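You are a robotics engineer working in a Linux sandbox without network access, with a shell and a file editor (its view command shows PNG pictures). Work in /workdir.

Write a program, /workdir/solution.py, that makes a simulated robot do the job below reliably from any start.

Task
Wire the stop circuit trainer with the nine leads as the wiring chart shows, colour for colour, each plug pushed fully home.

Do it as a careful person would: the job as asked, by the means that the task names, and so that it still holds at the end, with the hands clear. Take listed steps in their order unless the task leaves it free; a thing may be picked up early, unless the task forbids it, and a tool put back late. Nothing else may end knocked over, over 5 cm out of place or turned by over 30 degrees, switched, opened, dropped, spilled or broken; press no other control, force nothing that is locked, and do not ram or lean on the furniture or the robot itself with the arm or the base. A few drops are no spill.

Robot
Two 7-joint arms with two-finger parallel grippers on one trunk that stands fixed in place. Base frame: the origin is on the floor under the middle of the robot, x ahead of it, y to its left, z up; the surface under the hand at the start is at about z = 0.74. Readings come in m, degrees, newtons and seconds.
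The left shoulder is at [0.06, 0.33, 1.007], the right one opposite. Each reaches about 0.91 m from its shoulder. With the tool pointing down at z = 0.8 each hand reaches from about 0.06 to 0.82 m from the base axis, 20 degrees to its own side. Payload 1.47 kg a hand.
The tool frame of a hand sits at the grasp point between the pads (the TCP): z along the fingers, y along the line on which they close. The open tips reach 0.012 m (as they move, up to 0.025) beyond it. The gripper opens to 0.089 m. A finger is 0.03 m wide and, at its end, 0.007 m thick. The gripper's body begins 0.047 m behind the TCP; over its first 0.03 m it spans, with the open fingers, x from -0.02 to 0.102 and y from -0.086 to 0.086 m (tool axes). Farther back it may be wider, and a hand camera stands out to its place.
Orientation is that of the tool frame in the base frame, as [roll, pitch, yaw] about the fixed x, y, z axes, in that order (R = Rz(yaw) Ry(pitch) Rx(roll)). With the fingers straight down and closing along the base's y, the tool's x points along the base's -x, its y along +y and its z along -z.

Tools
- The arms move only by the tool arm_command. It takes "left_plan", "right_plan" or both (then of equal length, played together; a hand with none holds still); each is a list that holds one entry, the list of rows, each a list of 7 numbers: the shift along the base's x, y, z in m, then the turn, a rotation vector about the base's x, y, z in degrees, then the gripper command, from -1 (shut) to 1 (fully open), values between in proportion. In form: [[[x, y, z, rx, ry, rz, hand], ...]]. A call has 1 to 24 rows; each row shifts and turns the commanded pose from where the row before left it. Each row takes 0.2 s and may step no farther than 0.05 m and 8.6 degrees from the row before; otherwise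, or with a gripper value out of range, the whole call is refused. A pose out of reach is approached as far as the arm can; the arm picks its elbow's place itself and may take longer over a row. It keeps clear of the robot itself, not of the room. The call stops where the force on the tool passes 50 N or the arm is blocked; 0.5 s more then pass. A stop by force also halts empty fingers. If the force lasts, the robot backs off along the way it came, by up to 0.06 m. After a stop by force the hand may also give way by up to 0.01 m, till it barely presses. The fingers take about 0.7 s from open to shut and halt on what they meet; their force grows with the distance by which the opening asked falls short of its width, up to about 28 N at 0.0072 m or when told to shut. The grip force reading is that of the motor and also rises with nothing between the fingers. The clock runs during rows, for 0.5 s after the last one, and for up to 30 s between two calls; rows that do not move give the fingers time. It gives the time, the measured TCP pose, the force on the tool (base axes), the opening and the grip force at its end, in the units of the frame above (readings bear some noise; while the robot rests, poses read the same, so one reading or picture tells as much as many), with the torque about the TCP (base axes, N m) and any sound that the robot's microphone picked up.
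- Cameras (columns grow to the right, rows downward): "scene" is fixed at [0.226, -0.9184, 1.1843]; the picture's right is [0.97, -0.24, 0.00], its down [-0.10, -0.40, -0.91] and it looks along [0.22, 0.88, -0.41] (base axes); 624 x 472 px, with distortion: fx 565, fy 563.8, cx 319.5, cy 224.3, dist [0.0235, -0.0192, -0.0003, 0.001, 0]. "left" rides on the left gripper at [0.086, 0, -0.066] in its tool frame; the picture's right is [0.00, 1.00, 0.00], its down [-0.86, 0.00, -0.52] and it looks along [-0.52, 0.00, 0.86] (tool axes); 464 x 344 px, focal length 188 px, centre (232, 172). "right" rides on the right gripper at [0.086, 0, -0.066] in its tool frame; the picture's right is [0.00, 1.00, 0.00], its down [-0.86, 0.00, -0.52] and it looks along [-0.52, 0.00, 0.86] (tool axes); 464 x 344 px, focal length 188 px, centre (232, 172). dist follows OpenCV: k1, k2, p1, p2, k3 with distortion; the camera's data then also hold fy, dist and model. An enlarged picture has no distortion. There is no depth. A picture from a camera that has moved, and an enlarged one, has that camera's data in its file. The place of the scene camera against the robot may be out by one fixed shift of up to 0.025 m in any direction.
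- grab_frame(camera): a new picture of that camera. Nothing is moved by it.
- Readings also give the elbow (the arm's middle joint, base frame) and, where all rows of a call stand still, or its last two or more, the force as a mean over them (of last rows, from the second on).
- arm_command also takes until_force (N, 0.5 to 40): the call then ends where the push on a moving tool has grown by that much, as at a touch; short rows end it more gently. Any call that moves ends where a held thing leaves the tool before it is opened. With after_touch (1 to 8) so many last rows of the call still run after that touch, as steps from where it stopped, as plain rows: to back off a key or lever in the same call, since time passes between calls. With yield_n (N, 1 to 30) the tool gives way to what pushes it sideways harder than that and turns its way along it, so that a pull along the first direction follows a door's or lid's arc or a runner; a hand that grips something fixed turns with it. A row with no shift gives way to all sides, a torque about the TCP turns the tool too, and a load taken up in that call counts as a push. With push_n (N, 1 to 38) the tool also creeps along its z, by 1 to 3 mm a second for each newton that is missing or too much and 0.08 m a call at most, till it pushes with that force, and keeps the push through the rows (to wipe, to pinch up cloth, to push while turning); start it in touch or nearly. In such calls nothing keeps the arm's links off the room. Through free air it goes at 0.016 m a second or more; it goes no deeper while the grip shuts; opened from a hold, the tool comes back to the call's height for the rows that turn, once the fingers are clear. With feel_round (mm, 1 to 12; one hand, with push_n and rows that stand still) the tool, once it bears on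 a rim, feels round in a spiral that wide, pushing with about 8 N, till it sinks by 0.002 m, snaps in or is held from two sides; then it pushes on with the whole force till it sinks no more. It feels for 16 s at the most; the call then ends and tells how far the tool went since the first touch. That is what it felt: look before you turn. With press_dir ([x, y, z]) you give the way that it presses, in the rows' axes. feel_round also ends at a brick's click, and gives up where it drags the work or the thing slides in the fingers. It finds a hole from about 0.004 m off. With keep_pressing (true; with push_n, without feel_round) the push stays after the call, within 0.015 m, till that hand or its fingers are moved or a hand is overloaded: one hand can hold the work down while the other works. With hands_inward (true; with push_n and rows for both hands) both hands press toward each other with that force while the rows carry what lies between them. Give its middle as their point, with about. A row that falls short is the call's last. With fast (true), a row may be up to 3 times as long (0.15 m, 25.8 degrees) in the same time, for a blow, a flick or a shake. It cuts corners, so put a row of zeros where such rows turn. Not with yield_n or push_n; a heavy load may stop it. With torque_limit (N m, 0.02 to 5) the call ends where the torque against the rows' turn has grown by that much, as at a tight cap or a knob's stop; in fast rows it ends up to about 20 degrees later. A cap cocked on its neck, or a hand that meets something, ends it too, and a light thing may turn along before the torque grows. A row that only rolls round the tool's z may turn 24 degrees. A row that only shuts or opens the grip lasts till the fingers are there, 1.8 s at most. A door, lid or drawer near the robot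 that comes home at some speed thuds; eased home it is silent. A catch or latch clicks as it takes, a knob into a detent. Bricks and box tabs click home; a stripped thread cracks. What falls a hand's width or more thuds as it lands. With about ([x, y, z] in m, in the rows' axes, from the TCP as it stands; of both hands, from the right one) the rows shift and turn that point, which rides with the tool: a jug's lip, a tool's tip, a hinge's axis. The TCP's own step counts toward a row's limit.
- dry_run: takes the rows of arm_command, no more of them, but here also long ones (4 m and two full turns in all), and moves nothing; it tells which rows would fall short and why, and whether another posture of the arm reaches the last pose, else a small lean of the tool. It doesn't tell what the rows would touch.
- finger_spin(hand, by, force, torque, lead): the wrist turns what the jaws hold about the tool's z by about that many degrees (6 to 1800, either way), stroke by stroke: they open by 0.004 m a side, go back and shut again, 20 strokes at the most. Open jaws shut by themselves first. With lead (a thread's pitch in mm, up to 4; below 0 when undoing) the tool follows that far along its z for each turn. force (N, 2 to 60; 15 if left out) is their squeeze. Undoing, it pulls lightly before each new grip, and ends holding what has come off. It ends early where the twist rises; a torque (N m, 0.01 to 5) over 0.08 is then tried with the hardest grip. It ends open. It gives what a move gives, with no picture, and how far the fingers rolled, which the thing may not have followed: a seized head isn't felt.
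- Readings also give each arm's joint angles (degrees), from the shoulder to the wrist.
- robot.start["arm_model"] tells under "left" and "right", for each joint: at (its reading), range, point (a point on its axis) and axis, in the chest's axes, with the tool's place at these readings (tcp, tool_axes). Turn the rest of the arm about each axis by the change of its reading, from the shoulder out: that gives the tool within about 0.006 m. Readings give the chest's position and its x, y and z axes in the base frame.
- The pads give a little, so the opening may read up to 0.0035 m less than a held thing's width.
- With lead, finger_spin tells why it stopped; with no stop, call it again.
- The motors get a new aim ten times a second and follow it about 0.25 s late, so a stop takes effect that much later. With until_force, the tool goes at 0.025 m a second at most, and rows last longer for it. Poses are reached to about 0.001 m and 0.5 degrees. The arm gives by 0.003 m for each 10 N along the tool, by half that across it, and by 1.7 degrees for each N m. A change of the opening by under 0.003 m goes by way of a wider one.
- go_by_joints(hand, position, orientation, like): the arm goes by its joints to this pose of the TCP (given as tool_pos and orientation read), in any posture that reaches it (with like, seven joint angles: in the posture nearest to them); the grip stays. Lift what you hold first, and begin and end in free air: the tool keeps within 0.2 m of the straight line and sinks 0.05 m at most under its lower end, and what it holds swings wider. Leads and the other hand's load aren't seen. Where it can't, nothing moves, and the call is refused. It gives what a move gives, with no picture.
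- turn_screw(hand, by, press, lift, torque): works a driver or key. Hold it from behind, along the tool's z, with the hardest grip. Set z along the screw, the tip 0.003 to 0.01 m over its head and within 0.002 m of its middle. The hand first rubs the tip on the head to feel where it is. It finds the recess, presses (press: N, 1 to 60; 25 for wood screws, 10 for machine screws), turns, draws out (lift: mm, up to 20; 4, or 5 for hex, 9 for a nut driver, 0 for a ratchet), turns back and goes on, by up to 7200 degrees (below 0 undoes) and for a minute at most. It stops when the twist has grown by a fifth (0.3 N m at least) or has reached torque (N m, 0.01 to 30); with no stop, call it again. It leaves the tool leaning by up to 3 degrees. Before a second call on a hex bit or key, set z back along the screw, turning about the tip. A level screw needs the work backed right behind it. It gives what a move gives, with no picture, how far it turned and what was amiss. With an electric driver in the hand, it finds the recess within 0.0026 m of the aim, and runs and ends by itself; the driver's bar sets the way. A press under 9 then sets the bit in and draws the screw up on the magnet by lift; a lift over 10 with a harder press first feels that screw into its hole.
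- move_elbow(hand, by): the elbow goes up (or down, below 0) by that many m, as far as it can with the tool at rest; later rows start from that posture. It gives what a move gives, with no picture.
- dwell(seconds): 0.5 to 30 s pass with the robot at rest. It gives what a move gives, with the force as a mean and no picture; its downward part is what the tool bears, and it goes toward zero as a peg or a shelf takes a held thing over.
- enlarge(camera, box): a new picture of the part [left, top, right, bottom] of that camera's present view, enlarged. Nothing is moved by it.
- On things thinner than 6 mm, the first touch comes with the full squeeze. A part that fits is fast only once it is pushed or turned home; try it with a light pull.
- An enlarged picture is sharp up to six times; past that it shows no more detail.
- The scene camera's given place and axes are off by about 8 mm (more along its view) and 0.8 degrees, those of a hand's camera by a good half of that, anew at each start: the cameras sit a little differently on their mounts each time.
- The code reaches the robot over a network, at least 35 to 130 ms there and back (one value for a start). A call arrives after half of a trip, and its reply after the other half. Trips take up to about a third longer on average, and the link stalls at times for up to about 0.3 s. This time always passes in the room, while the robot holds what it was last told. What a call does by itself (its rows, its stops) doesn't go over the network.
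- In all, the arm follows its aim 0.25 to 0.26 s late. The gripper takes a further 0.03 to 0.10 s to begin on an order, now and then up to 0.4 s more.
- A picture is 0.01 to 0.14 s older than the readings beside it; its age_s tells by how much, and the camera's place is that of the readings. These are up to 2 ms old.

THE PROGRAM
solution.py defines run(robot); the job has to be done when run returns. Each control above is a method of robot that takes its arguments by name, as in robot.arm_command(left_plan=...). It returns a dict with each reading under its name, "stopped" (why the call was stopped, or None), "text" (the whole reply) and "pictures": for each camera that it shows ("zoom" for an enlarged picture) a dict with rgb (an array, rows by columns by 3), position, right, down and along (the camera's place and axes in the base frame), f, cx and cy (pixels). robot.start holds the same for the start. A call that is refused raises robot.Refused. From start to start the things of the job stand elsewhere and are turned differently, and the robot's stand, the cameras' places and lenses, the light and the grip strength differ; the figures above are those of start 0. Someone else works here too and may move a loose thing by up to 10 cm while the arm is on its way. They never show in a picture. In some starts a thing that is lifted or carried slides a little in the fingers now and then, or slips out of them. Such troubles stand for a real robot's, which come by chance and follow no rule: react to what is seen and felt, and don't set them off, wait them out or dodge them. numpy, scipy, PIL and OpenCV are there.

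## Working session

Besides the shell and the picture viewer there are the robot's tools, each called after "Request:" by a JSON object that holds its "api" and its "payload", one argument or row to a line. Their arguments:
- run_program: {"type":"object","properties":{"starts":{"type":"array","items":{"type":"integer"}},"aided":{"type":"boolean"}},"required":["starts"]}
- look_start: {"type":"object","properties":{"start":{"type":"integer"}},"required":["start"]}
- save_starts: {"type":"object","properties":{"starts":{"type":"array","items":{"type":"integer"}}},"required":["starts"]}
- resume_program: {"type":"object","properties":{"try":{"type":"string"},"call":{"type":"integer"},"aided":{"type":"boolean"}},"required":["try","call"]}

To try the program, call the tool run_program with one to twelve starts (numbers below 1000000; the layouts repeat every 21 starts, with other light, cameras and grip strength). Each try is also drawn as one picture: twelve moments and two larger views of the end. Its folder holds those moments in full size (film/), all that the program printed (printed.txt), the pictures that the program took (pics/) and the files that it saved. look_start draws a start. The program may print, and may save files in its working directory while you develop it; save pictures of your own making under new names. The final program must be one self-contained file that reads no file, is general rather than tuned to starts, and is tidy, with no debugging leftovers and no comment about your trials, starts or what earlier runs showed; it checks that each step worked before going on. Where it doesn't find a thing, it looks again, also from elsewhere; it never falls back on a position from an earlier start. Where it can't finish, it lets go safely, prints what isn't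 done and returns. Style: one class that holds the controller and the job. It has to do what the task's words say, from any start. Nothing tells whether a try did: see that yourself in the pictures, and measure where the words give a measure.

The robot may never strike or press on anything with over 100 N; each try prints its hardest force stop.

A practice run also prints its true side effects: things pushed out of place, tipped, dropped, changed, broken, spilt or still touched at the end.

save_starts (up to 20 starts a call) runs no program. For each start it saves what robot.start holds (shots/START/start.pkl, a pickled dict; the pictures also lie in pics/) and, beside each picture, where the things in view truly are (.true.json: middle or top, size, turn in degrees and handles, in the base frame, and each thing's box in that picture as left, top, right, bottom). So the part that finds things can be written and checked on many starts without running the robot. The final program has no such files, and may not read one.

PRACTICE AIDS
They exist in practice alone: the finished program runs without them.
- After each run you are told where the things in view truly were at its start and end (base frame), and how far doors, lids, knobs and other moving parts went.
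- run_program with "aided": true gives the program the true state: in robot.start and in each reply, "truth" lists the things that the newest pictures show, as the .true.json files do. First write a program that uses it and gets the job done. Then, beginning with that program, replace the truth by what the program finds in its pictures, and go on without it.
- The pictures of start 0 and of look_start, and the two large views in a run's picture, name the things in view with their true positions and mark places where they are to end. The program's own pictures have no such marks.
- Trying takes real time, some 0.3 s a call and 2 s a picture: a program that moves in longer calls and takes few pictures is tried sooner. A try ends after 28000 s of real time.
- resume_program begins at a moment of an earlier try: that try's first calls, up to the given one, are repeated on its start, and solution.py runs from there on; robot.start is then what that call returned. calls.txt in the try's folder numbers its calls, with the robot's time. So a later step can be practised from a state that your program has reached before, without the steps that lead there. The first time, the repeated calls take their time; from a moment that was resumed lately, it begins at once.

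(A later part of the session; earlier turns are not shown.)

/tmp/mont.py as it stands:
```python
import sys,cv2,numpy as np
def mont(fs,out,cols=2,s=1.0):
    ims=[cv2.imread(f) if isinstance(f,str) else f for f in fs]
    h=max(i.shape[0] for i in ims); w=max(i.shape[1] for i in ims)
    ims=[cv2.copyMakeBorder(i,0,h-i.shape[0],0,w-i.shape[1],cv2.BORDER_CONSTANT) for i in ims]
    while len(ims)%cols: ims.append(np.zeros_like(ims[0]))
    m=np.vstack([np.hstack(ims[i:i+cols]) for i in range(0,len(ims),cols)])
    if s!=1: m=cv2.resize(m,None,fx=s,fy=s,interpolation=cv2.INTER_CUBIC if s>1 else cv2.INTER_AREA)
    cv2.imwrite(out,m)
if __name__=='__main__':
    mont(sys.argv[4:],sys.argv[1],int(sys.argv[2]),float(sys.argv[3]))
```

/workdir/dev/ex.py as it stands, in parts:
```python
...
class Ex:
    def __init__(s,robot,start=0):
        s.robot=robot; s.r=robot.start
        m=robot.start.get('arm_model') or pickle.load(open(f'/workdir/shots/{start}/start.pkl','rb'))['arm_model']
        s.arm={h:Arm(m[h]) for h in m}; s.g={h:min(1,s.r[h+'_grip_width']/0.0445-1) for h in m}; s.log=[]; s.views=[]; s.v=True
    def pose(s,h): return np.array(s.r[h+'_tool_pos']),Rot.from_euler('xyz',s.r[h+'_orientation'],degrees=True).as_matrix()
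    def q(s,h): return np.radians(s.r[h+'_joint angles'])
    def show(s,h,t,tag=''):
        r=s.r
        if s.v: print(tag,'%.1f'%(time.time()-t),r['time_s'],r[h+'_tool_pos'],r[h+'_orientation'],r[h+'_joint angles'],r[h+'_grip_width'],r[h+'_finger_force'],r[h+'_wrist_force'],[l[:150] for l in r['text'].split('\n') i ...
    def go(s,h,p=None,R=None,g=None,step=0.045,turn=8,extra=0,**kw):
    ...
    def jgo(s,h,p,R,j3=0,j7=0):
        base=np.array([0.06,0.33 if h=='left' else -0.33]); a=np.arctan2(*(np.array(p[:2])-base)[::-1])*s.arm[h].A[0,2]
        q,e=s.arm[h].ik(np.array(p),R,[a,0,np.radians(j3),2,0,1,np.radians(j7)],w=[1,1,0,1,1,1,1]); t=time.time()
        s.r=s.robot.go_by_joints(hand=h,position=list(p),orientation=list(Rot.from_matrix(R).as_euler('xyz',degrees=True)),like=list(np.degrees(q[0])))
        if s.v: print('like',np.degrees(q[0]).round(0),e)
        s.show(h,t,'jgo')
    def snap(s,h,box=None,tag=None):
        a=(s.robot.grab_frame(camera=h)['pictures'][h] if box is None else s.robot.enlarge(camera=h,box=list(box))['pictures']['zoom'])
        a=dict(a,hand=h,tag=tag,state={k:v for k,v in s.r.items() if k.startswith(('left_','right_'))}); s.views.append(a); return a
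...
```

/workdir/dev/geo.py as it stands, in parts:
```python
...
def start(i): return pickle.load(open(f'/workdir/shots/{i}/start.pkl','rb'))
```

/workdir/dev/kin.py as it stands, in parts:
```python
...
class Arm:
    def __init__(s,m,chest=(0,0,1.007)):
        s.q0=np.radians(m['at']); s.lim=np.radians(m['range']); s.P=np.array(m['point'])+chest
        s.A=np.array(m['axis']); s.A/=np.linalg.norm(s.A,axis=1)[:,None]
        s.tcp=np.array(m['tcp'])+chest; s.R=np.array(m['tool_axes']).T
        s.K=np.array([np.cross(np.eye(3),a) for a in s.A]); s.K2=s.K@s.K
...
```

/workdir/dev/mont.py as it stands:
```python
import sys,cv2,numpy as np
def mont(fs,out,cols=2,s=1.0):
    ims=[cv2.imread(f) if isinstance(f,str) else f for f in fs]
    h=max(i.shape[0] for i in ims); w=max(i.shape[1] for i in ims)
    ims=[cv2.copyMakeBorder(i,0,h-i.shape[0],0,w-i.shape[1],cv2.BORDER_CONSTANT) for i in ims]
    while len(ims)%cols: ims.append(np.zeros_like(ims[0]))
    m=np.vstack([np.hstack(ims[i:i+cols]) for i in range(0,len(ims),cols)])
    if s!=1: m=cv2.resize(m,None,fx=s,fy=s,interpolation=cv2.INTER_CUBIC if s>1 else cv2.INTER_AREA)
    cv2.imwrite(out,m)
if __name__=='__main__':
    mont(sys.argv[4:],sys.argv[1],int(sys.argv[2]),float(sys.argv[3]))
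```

```bash
cd /workdir; cat > dev/core.py <<'EOF'
import cv2
import numpy as np
from scipy import ndimage, optimize
from scipy.spatial.transform import Rotation

cv2.setNumThreads(1)


class Core:
    HANDS = ("left", "right")
    SOCKETS = {
        "A": (0, 90), "C": (-40, 90), "B": (-80, 90), "D": (-120, 90),
        "E": (0, 0), "F": (-40, 0), "G": (-80, 0), "H": (-120, 0),
        "V+": (0, -85), "V-": (-40, -85), "IN": (-80, -85), "OUT": (-120, -85),
        "J": (0, -170), "M": (-40, -170), "P": (-120, -170),
        "K": (0, -225), "N": (-40, -225), "R": (-120, -225)}
    FACE = 0.0347
    RING = 0.00825
    WALL = 0.55
    EYE = np.array([0.086, 0.0, -0.066])
    EYE_TILT = 31.15
    SPAN = 0.089

    def __init__(self, robot):
        self.robot = robot
        self.reading = robot.start
        self.model = robot.start["arm_model"]
        self.chest = np.array(robot.start["chest position"]), np.array(robot.start["chest axes"]).T
        self.sockets = {n: np.array([x / 1000, y / 1000, self.FACE]) for n, (x, y) in self.SOCKETS.items()}
        self.mount = {h: np.zeros(6) for h in self.HANDS}
        self.white = {h: np.ones(3) for h in self.HANDS}
        self.opening = {h: self.SPAN for h in self.HANDS}
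        self.aim = {h: self.measured(h) for h in self.HANDS}
        self.wall = np.inf
        self.set_frame([0.0, 0.0, 0.74, 0.0])

    def note(self, *words):
        pass

    # ------------------------------------------------------------ frames and poses

    @staticmethod
    def unit(v):
        v = np.asarray(v, float)
        return v / (np.linalg.norm(v, axis=-1, keepdims=True) + 1e-12)

    @staticmethod
    def heading(yaw):
        return np.stack([np.cos(np.radians(yaw)), np.sin(np.radians(yaw)), np.zeros_like(yaw, float)], -1)

    @staticmethod
    def bearing(v):
        v = np.asarray(v)
        return np.degrees(np.arctan2(v[..., 1], v[..., 0]))

    @staticmethod
    def wrap(angle):
        return (angle + 180) % 360 - 180

    @staticmethod
    def axes(pose):
        """Tool axes of a pose (x, y, z, yaw of the camera's side, its lift, roll)."""
        angles = np.asarray(pose, float)[..., 3:] * [1, -1, 1] + [0, 0, 180]
        return Rotation.from_euler("ZYX", angles, degrees=True).as_matrix()

    def set_frame(self, frame):
        """Work in the bench's frame: on the table under socket E, x toward the chart."""
        self.frame = np.array(frame, float)
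        self.origin, self.turn = self.frame[:3], Rotation.from_euler("z", frame[3]).as_matrix()
        place, turn = self.turn.T @ (self.chest[0] - self.origin), self.turn.T @ self.chest[1]
        self.arms = {}
        for hand, m in self.model.items():
            axis = self.unit(m["axis"]) @ turn.T
            skew = np.array([np.cross(np.eye(3), a) for a in axis])
            self.arms[hand] = dict(
                at=np.radians(m["at"]), range=np.radians(m["range"]), point=np.array(m["point"]) @ turn.T + place,
                axis=axis, skew=skew, skew2=skew @ skew, tcp=turn @ m["tcp"] + place,
                tool=turn @ np.array(m["tool_axes"]).T)

    def measured(self, hand):
        turn = Rotation.from_euler("xyz", self.reading[hand + "_orientation"], degrees=True)
        return np.array(self.reading[hand + "_tool_pos"], float), turn.as_matrix()

    def to_pose(self, place, turn):
        yaw, tilt, roll = Rotation.from_matrix(self.turn.T @ turn).as_euler("ZYX", degrees=True)
        return np.r_[self.turn.T @ (place - self.origin), yaw, -tilt, self.wrap(roll - 180)]

    def pose(self, hand):
        return self.to_pose(*self.measured(hand))

    def aimed(self, hand):
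        return self.to_pose(*self.aim[hand])

    def joints(self, hand):
        return np.radians(self.reading[hand + "_joint angles"])

    def width(self, hand):
        return self.reading[hand + "_grip_width"]

    def force(self, hand):
        return self.turn.T @ self.reading[hand + "_wrist_force"]

    def other(self, hand):
        return self.HANDS[1 - self.HANDS.index(hand)]

    # ------------------------------------------------------------ kinematics

    def forward(self, hand, q):
        arm, n = self.arms[hand], len(q)
        turn, shift = np.broadcast_to(np.eye(3), (n, 3, 3)), np.zeros((n, 3))
        points, axes = np.empty((n, 7, 3)), np.empty((n, 7, 3))
        d = (q - arm["at"])[..., None, None]
        steps = np.eye(3) + np.sin(d) * arm["skew"] + (1 - np.cos(d)) * arm["skew2"]
        for j in range(7):
            points[:, j], axes[:, j] = turn @ arm["point"][j] + shift, turn @ arm["axis"][j]
            turn = turn @ steps[:, j]
            shift = points[:, j] - turn @ arm["point"][j]
        return turn @ arm["tcp"] + shift, turn @ arm["tool"], points, axes

    def inverse(self, hand, place, turn, q, rounds, weight=np.ones(7)):
        """Least-motion steps toward the poses, as the arm's own controller takes them."""
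        low, high = self.arms[hand]["range"].T
        for k in range(rounds + 1):
            p, r, points, axes = self.forward(hand, q)
            miss = np.hstack([place - p, np.cross(r, turn, axis=1).sum(2) / 2])
            if k == rounds:
                return q, np.linalg.norm(miss, axis=1) + (3 - (r * turn).sum((1, 2)) > 0.5)
            jac = np.concatenate([np.cross(axes, p[:, None] - points), axes], 2) * weight[:, None]
            step = weight * (jac @ np.linalg.solve(jac.swapaxes(1, 2) @ jac + 1e-4 * np.eye(6), miss[..., None]))[..., 0]
            q = np.clip(q + step / np.maximum(1, np.abs(step).max(1, keepdims=True) / 0.4), low, high)

    def balls(self, hand, q):
        """The arm and the gripper's body as balls: centres (n, m, 3) and radii."""
        tcp, tool, p, a = self.forward(hand, q)
        side = a[:, 3] * 0.06 * np.sign(np.cross(p[:, 3] - p[:, 1], p[:, 5] - p[:, 3]) * a[:, 3]).sum(1, keepdims=True).clip(-1, 1)
        mix = lambda i, j, t: p[:, i] * (1 - t) + p[:, j] * t
        parts = [(mix(1, 3, 0.5), 0.065), (p[:, 3], 0.06), (p[:, 3] + side, 0.06), (p[:, 3] - side, 0.05),
                 (mix(3, 5, 0.33), 0.085), (mix(3, 5, 0.66), 0.07), (p[:, 5], 0.085), (p[:, 6], 0.055)]
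        parts += [(tcp + tool @ c, r) for c, r in (
            ((0, 0, -0.12), 0.05), ((0, 0.03, -0.07), 0.03), ((0, -0.03, -0.07), 0.03), ((0.088, 0, -0.075), 0.026))]
        return np.stack([c for c, _ in parts], 1), np.array([r for _, r in parts])

    def room_gap(self, points):
        """Distance of points from the table, the wall and the chart."""
        x, y, z = np.moveaxis(points, -1, 0)
        return np.minimum(np.minimum(z, self.wall - y), self.chart_gap(points))

    def chart_gap(self, points):
        if not np.isfinite(self.wall):
            return np.full(points.shape[:-1], np.inf)
        return (0.30 - points[..., 0]) * 0.9 + points[..., 2] * 0.42

    def strain(self, hand, q, beside=True):
        """How awkward postures are; 1 and more is not to be used."""
        low, high = self.arms[hand]["range"].T
        centres, radii = self.balls(hand, q)
        gap = (self.room_gap(centres) - radii).min(1)
        if beside:
            theirs, sizes = self.balls(self.other(hand), self.joints(self.other(hand))[None])
            apart = np.linalg.norm(centres[:, :, None] - theirs[0], axis=3) - radii[:, None] - sizes
            gap = np.minimum(gap, apart.min((1, 2)) - 0.02)
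        slack = np.degrees(np.minimum(q - low, high - q))
        worst = np.stack([(0.035 - gap) / 0.03, (45 - slack[:, [0, 1, 2, 4, 6]].min(1)) / 30,
                          (20 - slack[:, 3]) / 12, (22 - np.degrees(q[:, 5])) / 14, (55 - np.degrees(q[:, 3])) / 20])
        return worst.max(0).clip(0)

    def postures(self, hand, poses, beside=True):
        """The least awkward posture for each pose, and its strain."""
        poses, arm = np.atleast_2d(poses), self.arms[hand]
        swings = np.radians([0, -25, 25, -55, 55])
        many = np.repeat(poses, len(swings), 0)
        swing = np.tile(swings, len(poses))
        away = self.bearing(many[:, :3] - arm["point"][0])
        q = np.zeros((len(many), 7)) + np.radians([0, 5, 0, 120, 0, 55, 0])
        q[:, 0] = np.radians(away + np.degrees(self.frame[3])) * arm["axis"][0, 2]
        _, tool, _, axes = self.forward(hand, q)
        q[:, 6] = np.radians(self.wrap(many[:, 3] - self.bearing(tool[:, :, 0])) * np.sign(axes[:, 6, 2])).clip(-2.8, 2.8)
        q[:, 0], q[:, 2] = q[:, 0] - swing, swing
        q, miss = self.inverse(hand, many[:, :3], self.axes(many), q, 14, np.array([1.0, 1, 0, 1, 1, 1, 1]))
        strain = self.strain(hand, q, beside) + 9 * (miss > 0.002)
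        best = (strain + 0.15 * np.abs(swing)).reshape(len(poses), -1).argmin(1) + len(swings) * np.arange(len(poses))
        return q[best], strain[best]

    def follow(self, hand, q, paths, beside=True):
        """Play paths (n, k, 6) from postures q; gives the last postures and the worst strain."""
        worst = np.zeros(len(paths))
        for a, b in zip(paths.swapaxes(0, 1)[:-1], paths.swapaxes(0, 1)[1:]):
            n = int(np.ceil(max(np.abs(b - a)[:, :3].max() / 0.06, np.abs(b - a)[:, 3:].max() / 15, 1)))
            for k in range(1, n + 1):
                pose = a + (b - a) * k / n
                q, miss = self.inverse(hand, pose[:, :3], self.axes(pose), q, 3)
                worst = np.maximum(worst, self.strain(hand, q, beside) + 9 * (miss > 0.004))
        return q, worst

    def route(self, hand, poses):
        """The poses with the whole turns of yaw that the arm follows best from here, and the strain."""
        here, poses = self.aimed(hand), np.array(poses, float).reshape(-1, 6)
        poses[:, 3] += here[3] + self.wrap(poses[0, 3] - here[3]) - poses[0, 3]
        round_ = poses - np.array([0, 0, 0, 360, 0, 0]) * np.sign(poses[0, 3] - here[3])
        options = [poses] + [round_] * bool(abs(poses[0, 3] - here[3]) > 50)
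        paths = np.array([np.vstack([here, p]) for p in options])
        q = self.joints(hand)[None]
        strain = self.follow(hand, np.repeat(q, len(paths), 0), paths)[1]
        best = int(np.argmin(strain + 0.3 * np.arange(len(paths))))
        return options[best], strain[best]

    # ------------------------------------------------------------ motion

    def command(self, hand, rows, **options):
        self.reading = self.robot.arm_command(**{hand + "_plan": [rows]}, **options)
        place, turn = self.aim[hand]
        for row in rows:
            place, turn = place + row[:3], Rotation.from_rotvec(row[3:6], degrees=True).as_matrix() @ turn
        cut = bool(self.reading["stopped"]) or "out of reach" in self.reading["text"]
        self.aim[hand] = self.measured(hand) if cut else (place, turn)
        return not cut

    def move(self, hand, poses=(), opening=None, step=0.045, turn=8.0, rest=0, **options):
        """Straight moves through the poses; false if they were cut short."""
        if opening is not None:
            self.opening[hand] = opening
        grip = float(np.clip(2 * self.opening[hand] / self.SPAN - 1, -1, 1))
        last, rows = self.aimed(hand), []
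        poses = np.array(poses, float).reshape(-1, 6)
        if len(poses):
            last[3] += 360 * np.round((poses[0, 3] - last[3]) / 360) * (not options.pop("unwound", False))
        for pose in poses:
            n = int(np.ceil(max(np.linalg.norm((pose - last)[:3]) / step, np.linalg.norm((pose - last)[3:]) / turn, 1)))
            turns = Rotation.from_matrix(self.turn @ self.axes(np.linspace(last, pose, n + 1)))
            for spin in (turns[1:] * turns[:-1].inv()).as_rotvec(degrees=True):
                scale = min(1.0, 8.55 / (np.linalg.norm(spin) + 1e-9))
                rows.append([*(self.turn @ (pose - last)[:3] / n).tolist(), *(spin * scale).tolist(), grip])
            last = pose
        rows += [[0.0] * 6 + [grip]] * (rest or not rows)
        return all(self.command(hand, rows[k:k + 24], **options) for k in range(0, len(rows), 24))

    def travel(self, hand, poses, **options):
        """A move that is checked against the arm's limits and the room first."""
        poses, strain = self.route(hand, poses)
        return strain < 1 and self.move(hand, poses, unwound=True, **options)

    def jump(self, hand, pose, q=None):
        """Go by the joints to a fresh posture, through free air."""
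        if q is None:
            (q,), (strain,) = self.postures(hand, pose)
            if strain >= 1:
                return False
        turn = Rotation.from_matrix(self.turn @ self.axes(pose))
        try:
            self.reading = self.robot.go_by_joints(
                hand=hand, position=(self.turn @ pose[:3] + self.origin).tolist(),
                orientation=turn.as_euler("xyz", degrees=True).tolist(), like=np.degrees(q).tolist())
        except self.robot.Refused as refusal:
            self.note("jump refused", refusal)
            return False
        stopped = self.reading["stopped"]
        self.aim[hand] = self.measured(hand) if stopped else (self.turn @ pose[:3] + self.origin, turn.as_matrix())
        return not stopped

    def reach(self, hand, pose, q=None):
        """Bring the empty hand to a pose in free air, in a good posture."""
        pose = np.array(pose, float)
        if q is None:
            (q,), (strain,) = self.postures(hand, pose)
            if strain >= 1:
                return False
        poses, strain = self.route(hand, pose)
        now = self.joints(hand)
        end = self.follow(hand, now[None], np.vstack([self.aimed(hand), poses])[None])[0][0]
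        if strain < 0.8 and np.abs(end - q).max() < 0.6:
            return self.move(hand, poses, unwound=True)
        between = np.linspace(now, q, 12)
        centres, radii = self.balls(hand, between)
        lowest = self.forward(hand, between)[0][:, 2].min()
        if (self.room_gap(centres) - radii)[1:].min() > 0.005 and lowest > min(0.11, pose[2], self.pose(hand)[2]) - 0.01:
            if self.jump(hand, pose, q):
                return True
        return strain < 1 and self.move(hand, poses, unwound=True)

    # ------------------------------------------------------------ cameras

    def eye_pose(self, eye, yaw, tilt):
        """The pose that puts the camera at eye."""
        pose = np.array([0, 0, 0, yaw, tilt, 0], float)
        pose[:3] = eye - self.axes(pose) @ self.EYE
        return pose

    def camera(self, view):
        """Place and axes (rows: right, down, along) of a view's camera, as calibrated."""
        axes, mount = np.array([view["right"], view["down"], view["along"]]), self.mount[view["hand"]]
        place = view["position"] + mount[:3] @ axes
        return self.turn.T @ (place - self.origin), Rotation.from_rotvec(mount[3:]).as_matrix() @ axes @ self.turn

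    def matrix(self, view):
        place, axes = self.camera(view)
        lens = np.array([[view["f"], 0, view["cx"] - 0.5], [0, view["f"], view["cy"] - 0.5], [0, 0, 1]])
        return lens @ np.c_[axes, -axes @ place]

    def project(self, view, points):
        m = self.matrix(view)
        p = np.asarray(points) @ m[:, :3].T + m[:, 3]
        return p[..., :2] / np.maximum(p[..., 2:], 1e-3)

    def picture(self, hand, box):
        """An enlarged picture of a part of the hand camera's view."""
        view = dict(self.robot.enlarge(camera=hand, box=[int(round(b)) for b in box])["pictures"]["zoom"])
        view.update(hand=hand, pose=self.pose(hand), width=self.width(hand))
        return view

    def look(self, hand, point, span):
        """A picture about span wide of what lies round the point."""
        lens, pose = self.lens[hand], self.pose(hand)
        tilt = np.radians(self.EYE_TILT)
        axes = np.array([[0, 1, 0], [-np.cos(tilt), 0, -np.sin(tilt)], [-np.sin(tilt), 0, np.cos(tilt)]])
        seen = axes @ ((point - pose[:3]) @ self.axes(pose) - self.EYE) - self.mount[hand][:3]
        size = 2 * np.array([lens["cx"], lens["cy"]])
        half = size / 2 * np.clip(lens["f"] * span / seen[2] / size[0], 1 / 6, 1)
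        middle = np.clip(size / 2 + lens["f"] * seen[:2] / seen[2], half, size - half)
        return self.picture(hand, np.r_[middle - half, middle + half])

    def flatten(self, view, image, z, corner, shape, pitch):
        """What the view shows of a level plane; rows run along x and columns along y."""
        plane = np.array([[0, pitch, corner[0]], [pitch, 0, corner[1]], [0, 0, z], [0, 0, 1]])
        return cv2.warpPerspective(image, self.matrix(view) @ plane, (shape[1], shape[0]),
                                   flags=cv2.INTER_LINEAR | cv2.WARP_INVERSE_MAP)

    @staticmethod
    def sample(image, pixels):
        flat = pixels.reshape(-1, 2)
        values = ndimage.map_coordinates(image, [flat[:, 1], flat[:, 0]], output=np.float32, order=1, cval=np.nan)
        return values.reshape(pixels.shape[:-1])

    # ------------------------------------------------------------ the trainer

    def find_trainer(self, views):
        """Match the pattern of sockets to the dark rings in the views, and set the frame by it."""
        pitch, corner, shape = 0.002, np.array([0.1, -0.7]), (330, 700)
        offsets = np.array(list(self.sockets.values()))[:, :2]
        radius = np.hypot(*np.mgrid[-8:9, -8:9]) * pitch
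        inner, outer = (np.exp(-((radius - r) / 0.0015) ** 2) for r in (0.005, 0.0115))
        rings = np.zeros(shape, np.float32)
        for view in views:
            grey = self.flatten(view, view["rgb"][..., 1].astype(np.float32), self.FACE, corner, shape, pitch)
            dark, light = (cv2.filter2D(grey, -1, k / k.sum()) for k in (inner, outer))
            dullest = cv2.erode(cv2.blur(grey, (2, 2)), (np.abs(radius - 0.012) < 0.001).astype(np.uint8))
            rings = np.maximum(rings, np.clip((light - dark) / (light + 20), 0, 0.4) * (dullest > 0.3 * light))
        rings = cv2.GaussianBlur(cv2.dilate(rings, np.ones((3, 3))), (0, 0), 1)
        padded, best = np.pad(rings, 150), (0,)
        for yaw in np.radians(np.arange(-40, 40.1, 1.25)):
            cells = np.round(offsets @ [[np.cos(yaw), np.sin(yaw)], [-np.sin(yaw), np.cos(yaw)]] / pitch).astype(int) + 150
            score = sum(padded[i:i + shape[0], j:j + shape[1]] for i, j in cells) / len(cells)
            if score.max() > best[0]:
                best = score.max(), corner + pitch * np.array(np.unravel_index(score.argmax(), shape)), yaw
        self.note("trainer", best)
        if best[0] < 0.2:
            return False
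        self.set_frame([*best[1], self.origin[2], best[2]])
        return True

    def ring(self, view, centre, search):
        """The pixel at the middle of the socket's ring that lies near centre, or None."""
        grey = view["rgb"][..., 1]
        spokes = self.heading(np.arange(0, 360, 11.25))
        if search:
            grid = np.mgrid[-search:search:21j, -search:search:21j, 0:1].reshape(3, -1).T + centre
            dark, light = (self.sample(grey, self.project(view, grid[:, None] + r * spokes[::2]))
                           for r in (self.RING - 0.002, self.RING + 0.0015))
            centre = grid[np.argmax(np.nan_to_num(np.sort(light - dark, 1)[:, :12].mean(1)))]
        radii = self.RING + np.linspace(-0.0024, 0.0018, 29)
        for _ in range(2):
            profile = self.sample(grey, self.project(view, centre + spokes[:, None] * radii[:, None]))
            if np.isnan(profile).any():
                return None
            dark, light = np.median(profile[:, 0]), np.median(profile[:, -1])
            clean = (profile[:, -1] > 0.8 * light) & (profile[:, 0] < dark + 0.25 * (light - dark))
            if clean.sum() < 24 or dark > 0.6 * light:
                return None
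            edge = radii[-1] - np.trapezoid(((profile - dark) / (light - dark)).clip(0, 1), radii)
            fit = np.linalg.lstsq(np.c_[spokes[:, :2], np.ones(len(spokes))][clean], edge[clean], rcond=None)[0]
            centre = centre + [fit[0], fit[1], 0]
        return self.project(view, centre)

    def calibrate(self, views, search):
        """Fit the cameras' mounts and the bench's frame to the sockets that the views show."""
        places = np.array(list(self.sockets.values()))
        found = [[(p, self.ring(v, p, search)) for p in places] for v in views]
        found = [(v, np.array([p for p, u in f if u is not None]), np.array([u for _, u in f if u is not None]))
                 for v, f in zip(views, found) if sum(u is not None for _, u in f) >= 3]
        frame = self.frame.copy()

        def misses(x):
            self.mount = dict(zip(self.HANDS, x[:12].reshape(2, 6)))
            self.origin, self.turn = frame[:3] + x[12:15], Rotation.from_euler("z", frame[3] + x[15]).as_matrix()
            seen = [(self.project(v, p) - u).ravel() * np.linalg.norm(p[0] - self.camera(v)[0]) / v["f"] for v, p, u in found]
            return np.concatenate(seen + [x[:15] * 0.01]) * 1000

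        fit = optimize.least_squares(misses, np.r_[self.mount["left"], self.mount["right"], np.zeros(4)],
                                     loss="soft_l1", f_scale=0.3, x_scale=0.01)
        error = np.median(np.abs(misses(fit.x)[:-15])) if found else np.inf
        self.set_frame(frame + fit.x[12:])
        self.note("calibrated", [len(p) for _, p, _ in found], error, self.frame, self.mount)
        return error < 0.4, [v for v, _, _ in found]

    def park(self, hand):
        """Hold the hand high on its own side, out of the other's way."""
        shoulder = self.arms[hand]["point"][0]
        outward = 1 if hand == "left" else -1
        for swing in (35, 15, 0, -15, -30, -45):
            yaw = outward * swing - np.degrees(self.frame[3])
            pose = np.r_[shoulder[:2] + 0.36 * self.heading(yaw)[:2], 0.42, yaw, 0, 0]
            (q,), (strain,) = self.postures(hand, pose, False)
            if strain < 0.5:
                break
        if np.linalg.norm(self.pose(hand)[:3] - pose[:3]) > 0.02:
            self.reach(hand, pose, q)

    def set_up(self):
        """Find the trainer, then calibrate both hand cameras on its sockets."""
        self.lens = {h: self.robot.start["pictures"][h] for h in self.HANDS}
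        views = [dict(self.lens[h], hand=h) for h in self.HANDS]
        for y in (None, self.pose("right")[1], -0.4, -0.15):
            if y is not None and self.reach("right", self.eye_pose([0.36, y, 0.42], 0, 22)):
                views.append(self.picture("right", (0, 0, 464, 344)))
            if self.find_trainer(views):
                break
        else:
            return False
        self.wall, views = self.WALL, []
        middle = np.array([-0.06, -0.07, self.FACE])
        for hand in self.HANDS:
            self.park(self.other(hand))
            towards = self.bearing(middle - self.arms[hand]["point"][0])
            for yaw, tilt, far in ((0, 20, 0.3), (-95, 0, 0.22), (-40, 25, 0.15), (40, -10, 0.16), (100, 10, 0.22)):
                pose = np.array([0, 0, 0, towards + yaw, tilt, 0])
                sight = self.axes(pose) @ [-0.3, 0, 0.954]
                pose = self.eye_pose(middle - far * sight, pose[3], tilt)
                if pose[2] > 0.09 and self.reach(hand, pose):
                    views.append(self.look(hand, middle, 0.36))
                else:
                    self.note("no view", hand, yaw)
            self.calibrate(views, 0.012)
        good, views = self.calibrate(views, 0.003)
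        return good
EOF
cat > dev/dbg.py <<'EOF'
import pickle, time, numpy as np, os
np.set_printoptions(precision=4,suppress=True,linewidth=220)
class Dbg:
    """mixin: log to log.txt, keep views"""
    def note(self,*w):
        with open('log.txt','a') as f: print('[%4d %6.1f %5.0f]'%(getattr(self,'ncalls',0),self.reading.get('time_s',0),time.process_time()),*w,file=f)
    def extra(self):
        return [l[:200] for l in self.reading['text'].split('\n') if not l.startswith(('left_','right_','chest','time','stops so')) and 'allow a turn' not in l]
    def command(self,hand,rows,**o):
        ok=super().command(hand,rows,**o); self.ncalls=getattr(self,'ncalls',0)+1
        e=self.extra()
        if e or getattr(self,'verbose',0): self.note('  cmd',hand,len(rows),o or '',self.pose(hand).round(4),'w',self.width(hand),'F',self.force(hand).round(1),np.degrees(self.joints(hand)).round(0) if getattr(self,'verbose',0)>1 else '',e or '')
        return ok
    def jump(self,hand,pose,q=None):
        ok=super().jump(hand,pose,q); self.ncalls=getattr(self,'ncalls',0)+1
        e=self.extra()
        if e or getattr(self,'verbose',0): self.note('  jump',hand,ok,self.pose(hand).round(3),np.degrees(self.joints(hand)).round(0),e or '')
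        return ok
    def picture(self,hand,box):
        v=super().picture(hand,box); self.ncalls=getattr(self,'ncalls',0)+1; v['call']=self.ncalls
        os.makedirs('views',exist_ok=True); pickle.dump({k:x for k,x in v.items() if k!='rgb'}|{'rgb':v['rgb']},open('views/%04d.pkl'%self.ncalls,'wb'))
        return v
    def dump(self,name=None):
        d={k:v for k,v in self.__dict__.items() if k not in('robot',)}
        d['reading']={k:v for k,v in self.reading.items() if k!='pictures'}
        pickle.dump(d,open(name or 'state_%04d.pkl'%self.ncalls,'wb'))
    @classmethod
    def load(cls,path,robot=None):
        s=cls.__new__(cls); s.__dict__.update(pickle.load(open(path,'rb'))); s.robot=robot
        if robot is not None and 'left_tool_pos' in robot.start: s.reading=robot.start
        return s
EOF
cat > solution.py <<'EOF'
import sys; sys.path.insert(0,'/workdir/dev')
from core import *; from dbg import *
class T(Dbg,Core): pass
def run(robot):
    s=T(robot); s.verbose=2
    ok=s.set_up(); s.note('setup',ok); s.dump('setup.pkl')
    for hand,ys in (('right',(-0.5,-0.38,-0.26,-0.14)),('left',(-0.02,0.1,0.22,0.34))):
        s.park(s.other(hand))
        for k,y in enumerate(ys):
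            for x in ((0.02,0.19) if k%2==0 else (0.19,0.02)):
                eye=np.array([x,y,0.33]); tow=s.bearing(eye-s.arms[hand]['point'][0])
                c=[s.eye_pose(eye,yaw,t) for yaw in (0,) for t in ((22,) if x<0.1 else (8,))]
                if s.reach(hand,c[0]): s.picture(hand,(80,0,384,225))
                else: s.note('unreachable',hand,eye)
    s.picture('left',(0,0,464,344))
    s.dump('end.pkl')
EOF
```

```text
(no output)
```

Request:
{"api": "run_program", "payload": {
  "starts": [0,10,13]
}}

```text
start 0: the program ran to its end; ended at 69 s after 52 calls; force stops 0; side effects: none; picture: runs/007_start0/film.png
truly, at the start (base frame, m): yellow lead middle [0.526, 0.147, 0.759]; yellow plug middle [0.456, 0.194, 0.745], turned -60.0 degrees; yellow plug middle [0.504, 0.048, 0.747], turned -9.0 degrees; yellow lead middle [0.584, 0.123, 0.75]; yellow plug middle [0.538, 0.237, 0.746], turned 138.0 degrees; yellow plug middle [0.477, 0.103, 0.747], turned -43.0 degrees; green lead middle [0.628, 0.12, 0.75]; green plug middle [0.563, 0.2, 0.747], turned -86.0 degrees; green plug middle [0.606, 0.208, 0.746], turned -68.0 degrees; green lead middle [0.676, -0.105, 0.747]; green plug middle [0.62, -0.097, 0.746], turned -155.0 degrees; green plug middle [0.607, -0.132, 0.745], turned 82.0 degrees; black lead middle [0.514, 0.003, 0.757]; black plug middle [0.489, -0.074, 0.762], turned -136.0 degrees; black plug middle [0.484, 0.164, 0.746], turned -47.0 degrees; blue lead middle [0.543, -0.216, 0.761]
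truly, at the end (base frame, m): yellow lead middle [0.526, 0.147, 0.759]; yellow plug middle [0.456, 0.194, 0.745], turned -60.0 degrees; yellow plug middle [0.504, 0.048, 0.747], turned -9.0 degrees; yellow lead middle [0.584, 0.123, 0.75]; yellow plug middle [0.538, 0.237, 0.746], turned 138.0 degrees; yellow plug middle [0.477, 0.103, 0.747], turned -43.0 degrees; green lead middle [0.628, 0.12, 0.75]; green plug middle [0.563, 0.2, 0.747], turned -86.0 degrees; green plug middle [0.606, 0.208, 0.746], turned -68.0 degrees; green lead middle [0.676, -0.105, 0.747]; green plug middle [0.62, -0.097, 0.746], turned -155.0 degrees; green plug middle [0.607, -0.132, 0.745], turned 82.0 degrees; black lead middle [0.514, 0.003, 0.757]; black plug middle [0.489, -0.074, 0.762], turned -136.0 degrees; black plug middle [0.484, 0.164, 0.746], turned -47.0 degrees; blue lead middle [0.543, -0.216, 0.761]

start 10: the program ran to its end; ended at 76 s after 53 calls; force stops 0; side effects: none; picture: runs/007_start10/film.png
truly, at the start (base frame, m): yellow lead middle [0.488, 0.66, 0.755]; yellow plug middle [0.391, 0.637, 0.746], turned -162.0 degrees; yellow plug middle [0.458, 0.667, 0.745], turned -101.0 degrees; yellow lead middle [0.609, 0.54, 0.755]; yellow plug middle [0.504, 0.565, 0.747], turned -145.0 degrees; yellow plug middle [0.568, 0.553, 0.746], turned -100.0 degrees; green lead middle [0.48, 0.569, 0.75]; green plug middle [0.416, 0.564, 0.747], turned 78.0 degrees; green plug middle [0.408, 0.484, 0.747], turned 81.0 degrees; green lead middle [0.541, 0.504, 0.764]; green plug middle [0.492, 0.41, 0.747], turned 21.0 degrees; green plug middle [0.487, 0.501, 0.745], turned -118.0 degrees; black lead middle [0.644, 0.203, 0.748];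 black plug middle [0.619, 0.193, 0.746], turned -86.0 degrees; black plug middle [0.606, 0.158, 0.746], turned 26.0 degrees; blue lead middle [0.484, 0.148, 0.743]
truly, at the end (base frame, m): yellow lead middle [0.488, 0.66, 0.755]; yellow plug middle [0.391, 0.637, 0.746], turned -162.0 degrees; yellow plug middle [0.458, 0.667, 0.745], turned -101.0 degrees; yellow lead middle [0.609, 0.54, 0.755]; yellow plug middle [0.504, 0.565, 0.747], turned -145.0 degrees; yellow plug middle [0.568, 0.553, 0.746], turned -100.0 degrees; green lead middle [0.48, 0.569, 0.75]; green plug middle [0.416, 0.564, 0.747], turned 78.0 degrees; green plug middle [0.408, 0.484, 0.747], turned 81.0 degrees; green lead middle [0.541, 0.504, 0.764]; green plug middle [0.492, 0.41, 0.747], turned 21.0 degrees; green plug middle [0.487, 0.501, 0.745], turned -118.0 degrees; black lead middle [0.644, 0.203, 0.748]; black plug middle [0.619, 0.193, 0.746], turned -86.0 degrees; black plug middle [0.606, 0.158, 0.746], turned 26.0 degrees; blue lead middle [0.484, 0.148, 0.743]

start 13: the program ran to its end; ended at 72 s after 52 calls; force stops 0; side effects: none; picture: runs/007_start13/film.png
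truly, at the start (base frame, m): yellow lead middle [0.709, 0.276, 0.75]; yellow plug middle [0.622, 0.239, 0.746], turned -167.0 degrees; yellow plug middle [0.676, 0.192, 0.746], turned -77.0 degrees; yellow lead middle [0.374, 0.184, 0.75]; yellow plug middle [0.444, 0.107, 0.747], turned -164.0 degrees; yellow plug middle [0.359, 0.219, 0.745], turned -83.0 degrees; green lead middle [0.618, 0.012, 0.749]; green plug middle [0.611, -0.023, 0.764], turned 80.0 degrees; green plug middle [0.615, -0.066, 0.746], turned -17.0 degrees; green lead middle [0.57, -0.029, 0.756]; green plug middle [0.502, 0.097, 0.747], turned 19.0 degrees; green plug middle [0.51, -0.095, 0.747], turned -38.0 degrees; black lead middle [0.537, -0.227, 0.764]; black plug middle [0.499, -0.351, 0.746], turned -77.0 degrees; black plug middle [0.545, -0.157, 0.768], turned -90.0 degrees; blue lead middle [0.658, -0.184, 0.757]
truly, at the end (base frame, m): yellow lead middle [0.709, 0.276, 0.75]; yellow plug middle [0.622, 0.239, 0.746], turned -167.0 degrees; yellow plug middle [0.676, 0.192, 0.746], turned -77.0 degrees; yellow lead middle [0.374, 0.184, 0.75]; yellow plug middle [0.444, 0.107, 0.747], turned -164.0 degrees; yellow plug middle [0.359, 0.219, 0.745], turned -83.0 degrees; green lead middle [0.618, 0.012, 0.749]; green plug middle [0.611, -0.023, 0.764], turned 80.0 degrees; green plug middle [0.615, -0.066, 0.746], turned -17.0 degrees; green lead middle [0.57, -0.029, 0.756]; green plug middle [0.502, 0.097, 0.747], turned 19.0 degrees; green plug middle [0.51, -0.095, 0.747], turned -38.0 degrees; black lead middle [0.537, -0.227, 0.764]; black plug middle [0.499, -0.351, 0.746], turned -77.0 degrees; black plug middle [0.545, -0.157, 0.768], turned -90.0 degrees; blue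 lead middle [0.658, -0.184, 0.757]
```

```bash
cd /workdir; for s in 0 10 13; do echo == $s; grep -v '  cmd.*\] *$' runs/007_start$s/log.txt | cut -c1-260; done; cat > dev/mosaic.py <<'EOF'
import sys,glob; sys.path.insert(0,'/workdir/dev')
from core import *; from dbg import *
class T(Dbg,Core): pass
def mosaic(s,views,z=0.0,corner=(-0.25,-0.7),shape=(650,1300),pitch=0.001):
    best=np.full(shape,9.0); out=np.zeros(shape+(3,),np.uint8)
    X,Y=np.mgrid[:shape[0],:shape[1]]*pitch+np.array(corner)[:,None,None]
    for v in views:
        im=s.flatten(v,v['rgb'],z,corner,shape,pitch); c=s.camera(v)[0]; d=np.hypot(X-c[0],Y-c[1]); ok=(s.flatten(v,np.ones(v['rgb'].shape[:2],np.float32),z,corner,shape,pitch)>0.99)&(d<best)
        out[ok]=im[ok]; best[ok]=d[ok]
    return out[::-1,::-1,::-1]
def views(d,a=0,b=99999): return [pickle.load(open(f,'rb')) for f in sorted(glob.glob(d+'/views/*.pkl')) if a<=int(f[-8:-4])<=b]
EOF
python3 -c "
import sys; sys.path.insert(0,'dev')
from mosaic import *
from mont import mont
ims=[]
for st in (0,10,13):
    d=f'runs/007_start{st}'; s=T.load(d+'/end.pkl'); n=T.load(d+'/setup.pkl').ncalls
    ims.append(mosaic(s,views(d,n+1)[:-1]))
mont(ims,'/tmp/m.png',1,0.9)
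"
```

```text
== 0
[   0    0.0     1] trainer (np.float32(0.3981617), array([ 0.428, -0.094]), np.float64(0.0))
[   1    3.9     1]   jump right True [ -0.073  -0.443   0.42  -35.1    -0.      0.2  ] [-34. -20.  -1. 105.  -0.  95.   0.] 
[   5   11.1     2] no view left -40
[   9   17.8     2] calibrated [13, 16, 13, 16] 0.1570519775662506 [ 0.4291 -0.0952  0.7409  0.0022] {'left': array([-0.0043,  0.0014, -0.0051,  0.0055,  0.0096, -0.0025]), 'right': array([-0.,  0.,  0.,  0., -0., -0.])}
[  10   21.6     2]   jump left True [-0.008  0.425  0.42  -0.028 -0.     0.1  ] [-34. -23.  25. 105.   9.  96. -10.] 
[  11   24.3     2]   jump right True [-0.123 -0.103  0.242 27.872 20.1    0.   ] [ 56. -65. -23. 163. -29.  62.  24.] 
[  14   27.7     3] no view right -40
[  17   34.6     3]   jump right True [ -0.033  -0.105   0.173 127.772  10.      0.2  ] [  16.  -14.    0.  141.   11.   58. -118.] 
[  18   34.6     3] calibrated [13, 16, 15, 16, 16, 13, 11, 14] 0.30055249749987367 [ 0.4296 -0.0949  0.7401  0.0014] {'left': array([-0.0045, -0.0001, -0.0049,  0.01  ,  0.0101, -0.0029]), 'right': array([ 0.    ,  0.0003,  0.0035,  0.0081, -0.0013,  0.0049])
[  18   34.6     4] calibrated [13, 16, 15, 16, 16, 13, 11, 14] 0.2999363332448691 [ 0.4296 -0.0949  0.7401  0.0014] {'left': array([-0.0045, -0.0001, -0.0049,  0.01  ,  0.0101, -0.0029]), 'right': array([ 0.    ,  0.0003,  0.0035,  0.0081, -0.0013,  0.0049])}
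[  18   34.6     4] setup True
[  36   57.2     5]   jump left True [-0.035 -0.02   0.236 -0.078 21.7    0.1  ] [ 57.   8.   2. 110. -24.  53.  72.] 
[  44   63.7     5]   jump left True [-0.035  0.22   0.236  0.122 21.9    0.1  ] [-24. -50.  54. 146.  38.  51.   6.] 
[  46   65.6     5]   jump left True [ 0.114  0.22   0.253 -0.178  7.7    0.2  ] [ 21.   4.   4. 109.  -4.  59.  26.] 
[  48   67.8     5]   jump left True [ 0.114  0.34   0.252 -0.078  8.2   -0.1  ] [-42.  -5.  51. 118.   3.  57.   8.] 
== 10
[   0    0.0     1] trainer (np.float32(0.3516963), array([0.438, 0.254]), np.float64(-0.02181661564992912))
[   3   11.3     1]   jump left True [ -0.126  -0.042   0.243 -23.45   20.1     0.1  ] [ -5. -66.  24. 163.  30.  63. -25.] 
[   6   14.6     2] no view left -40
[   7   18.2     2]   jump left True [ -0.081  -0.076   0.127  16.85  -10.2    -0.2  ] [ 22. -12.   1. 146.   8.  54.  33.] 
[  10   20.5     2] calibrated [15, 14, 13, 13] 0.056383903373267 [ 0.4311  0.2545  0.7408 -0.0021] {'left': array([ 0.001 , -0.0044, -0.0047, -0.0024,  0.0057,  0.0017]), 'right': array([-0.,  0.,  0.,  0.,  0.,  0.])}
[  11   24.2     2]   jump left True [-0.077  0.282  0.42  35.321  0.3   -0.1  ] [-33. -20.  -2. 105.  -0.  95.   1.] 
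[  12   26.8     3]   jump right True [-0.097 -0.131  0.243 59.221 19.9   -0.1  ] [ 53.  -2.   6. 124.   0.  39.  -0.] 
[  15   30.9     3] no view right -40
[  19   38.0     4] calibrated [18, 14, 15, 13, 14, 14, 12, 16] 0.23581048057763743 [0.4296 0.2546 0.7411 0.0067] {'left': array([ 0.0008, -0.0029, -0.0044, -0.0056,  0.0016,  0.0097]), 'right': array([ 0.0019, -0.0031,  0.0015, -0.0093, -0.002 ,  0.0044])}
[  19   38.0     4] calibrated [18, 14, 14, 13, 14, 14, 12, 15] 0.2557192084423503 [0.4297 0.2546 0.7412 0.0065] {'left': array([ 0.0008, -0.003 , -0.0045, -0.0054,  0.0017,  0.0097]), 'right': array([ 0.002 , -0.0031,  0.0015, -0.0095, -0.0016,  0.0042])}
[  19   38.0     4] setup True
[  22   46.1     5]   jump right True [ 0.114 -0.5    0.253  0.029  8.1    0.1  ] [ 10.  -2.   1. 117.  -2.  57.  11.] 
[  36   59.0     5]   jump right True [ -0.081  -0.79    0.42  -35.371   0.1     0.1  ] [-34. -20.  -1. 105.  -0.  95.   0.] 
== 13
[   0    0.0     1] trainer (np.float32(0.2866522), array([ 0.432, -0.09 ]), np.float64(-0.02181661564992912))
[   1    4.4     2]   jump right True [ -0.067  -0.449   0.42  -33.75    0.2     0.   ] [-34. -20.  -1. 105.  -0.  95.   0.] 
[   5   11.8     2] no view left -40
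[   9   18.6     3] calibrated [13, 13, 11, 15] 0.09821700490538815 [ 0.4309 -0.0953  0.7403 -0.0007] {'left': array([-0.0001,  0.0033, -0.0082,  0.0009,  0.0056, -0.0002]), 'right': array([-0., -0., -0.,  0., -0., -0.])}
[  10   22.4     3]   jump left True [-0.012  0.425  0.42   0.038 -0.     0.2  ] [-34. -23.  25. 105.   9.  96. -10.] 
[  13   28.3     3]   jump right True [ -0.067  -0.051   0.179 -66.962  -0.1    -0.1  ] [ 30. -19.   2. 144.   1.  55.  98.] 
[  14   28.3     3] no view right -40
[  18   34.9     4] calibrated [13, 14, 15, 16, 16, 12, 11, 13] 0.24275173342195086 [ 0.4309 -0.0956  0.7405 -0.0044] {'left': array([ 0.0001,  0.0039, -0.0082, -0.0007,  0.0071, -0.0032]), 'right': array([-0.0028,  0.0053,  0.0024, -0.0038, -0.0002, -0.0129])
[  18   34.9     5] calibrated [13, 13, 15, 16, 16, 12, 11, 13] 0.2681166647227533 [ 0.4308 -0.0956  0.7405 -0.0046] {'left': array([ 0.0001,  0.004 , -0.0081, -0.0009,  0.0069, -0.0034]), 'right': array([-0.0029,  0.0053,  0.0024, -0.0036, -0.0004, -0.0133])}
[  18   34.9     5] setup True
[  19   39.3     5]   jump right True [-0.035 -0.5    0.236  0.066 21.8    0.1  ] [-44. -19.  -0. 140.  22.  45. -58.] 
[  29   49.4     5]   jump right True [ 0.114 -0.26   0.253 -0.034  8.     0.1  ] [ -5.  -4.   2. 119.   1.  57.  -4.] 
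[  36   58.2     5]   jump left True [-0.035 -0.02   0.236 -0.034 22.     0.3  ] [ 55.   9.   5. 109. -25.  53.  73.] 
[  44   65.7     5]   jump left True [-0.035  0.22   0.237 -0.034 21.8    0.   ] [-24. -49.  54. 146.  38.  51.   5.] 
[  46   68.5     5]   jump left True [ 0.113  0.219  0.253 -0.134  7.9   -0.3  ] [ 14.   5.  10. 109.  -4.  59.  26.] 
[  48   70.5     6]   jump left True [ 0.113  0.34   0.253 -0.134  8.1    0.1  ] [-42.  -4.  52. 117.   2.  57.   8.] 
```

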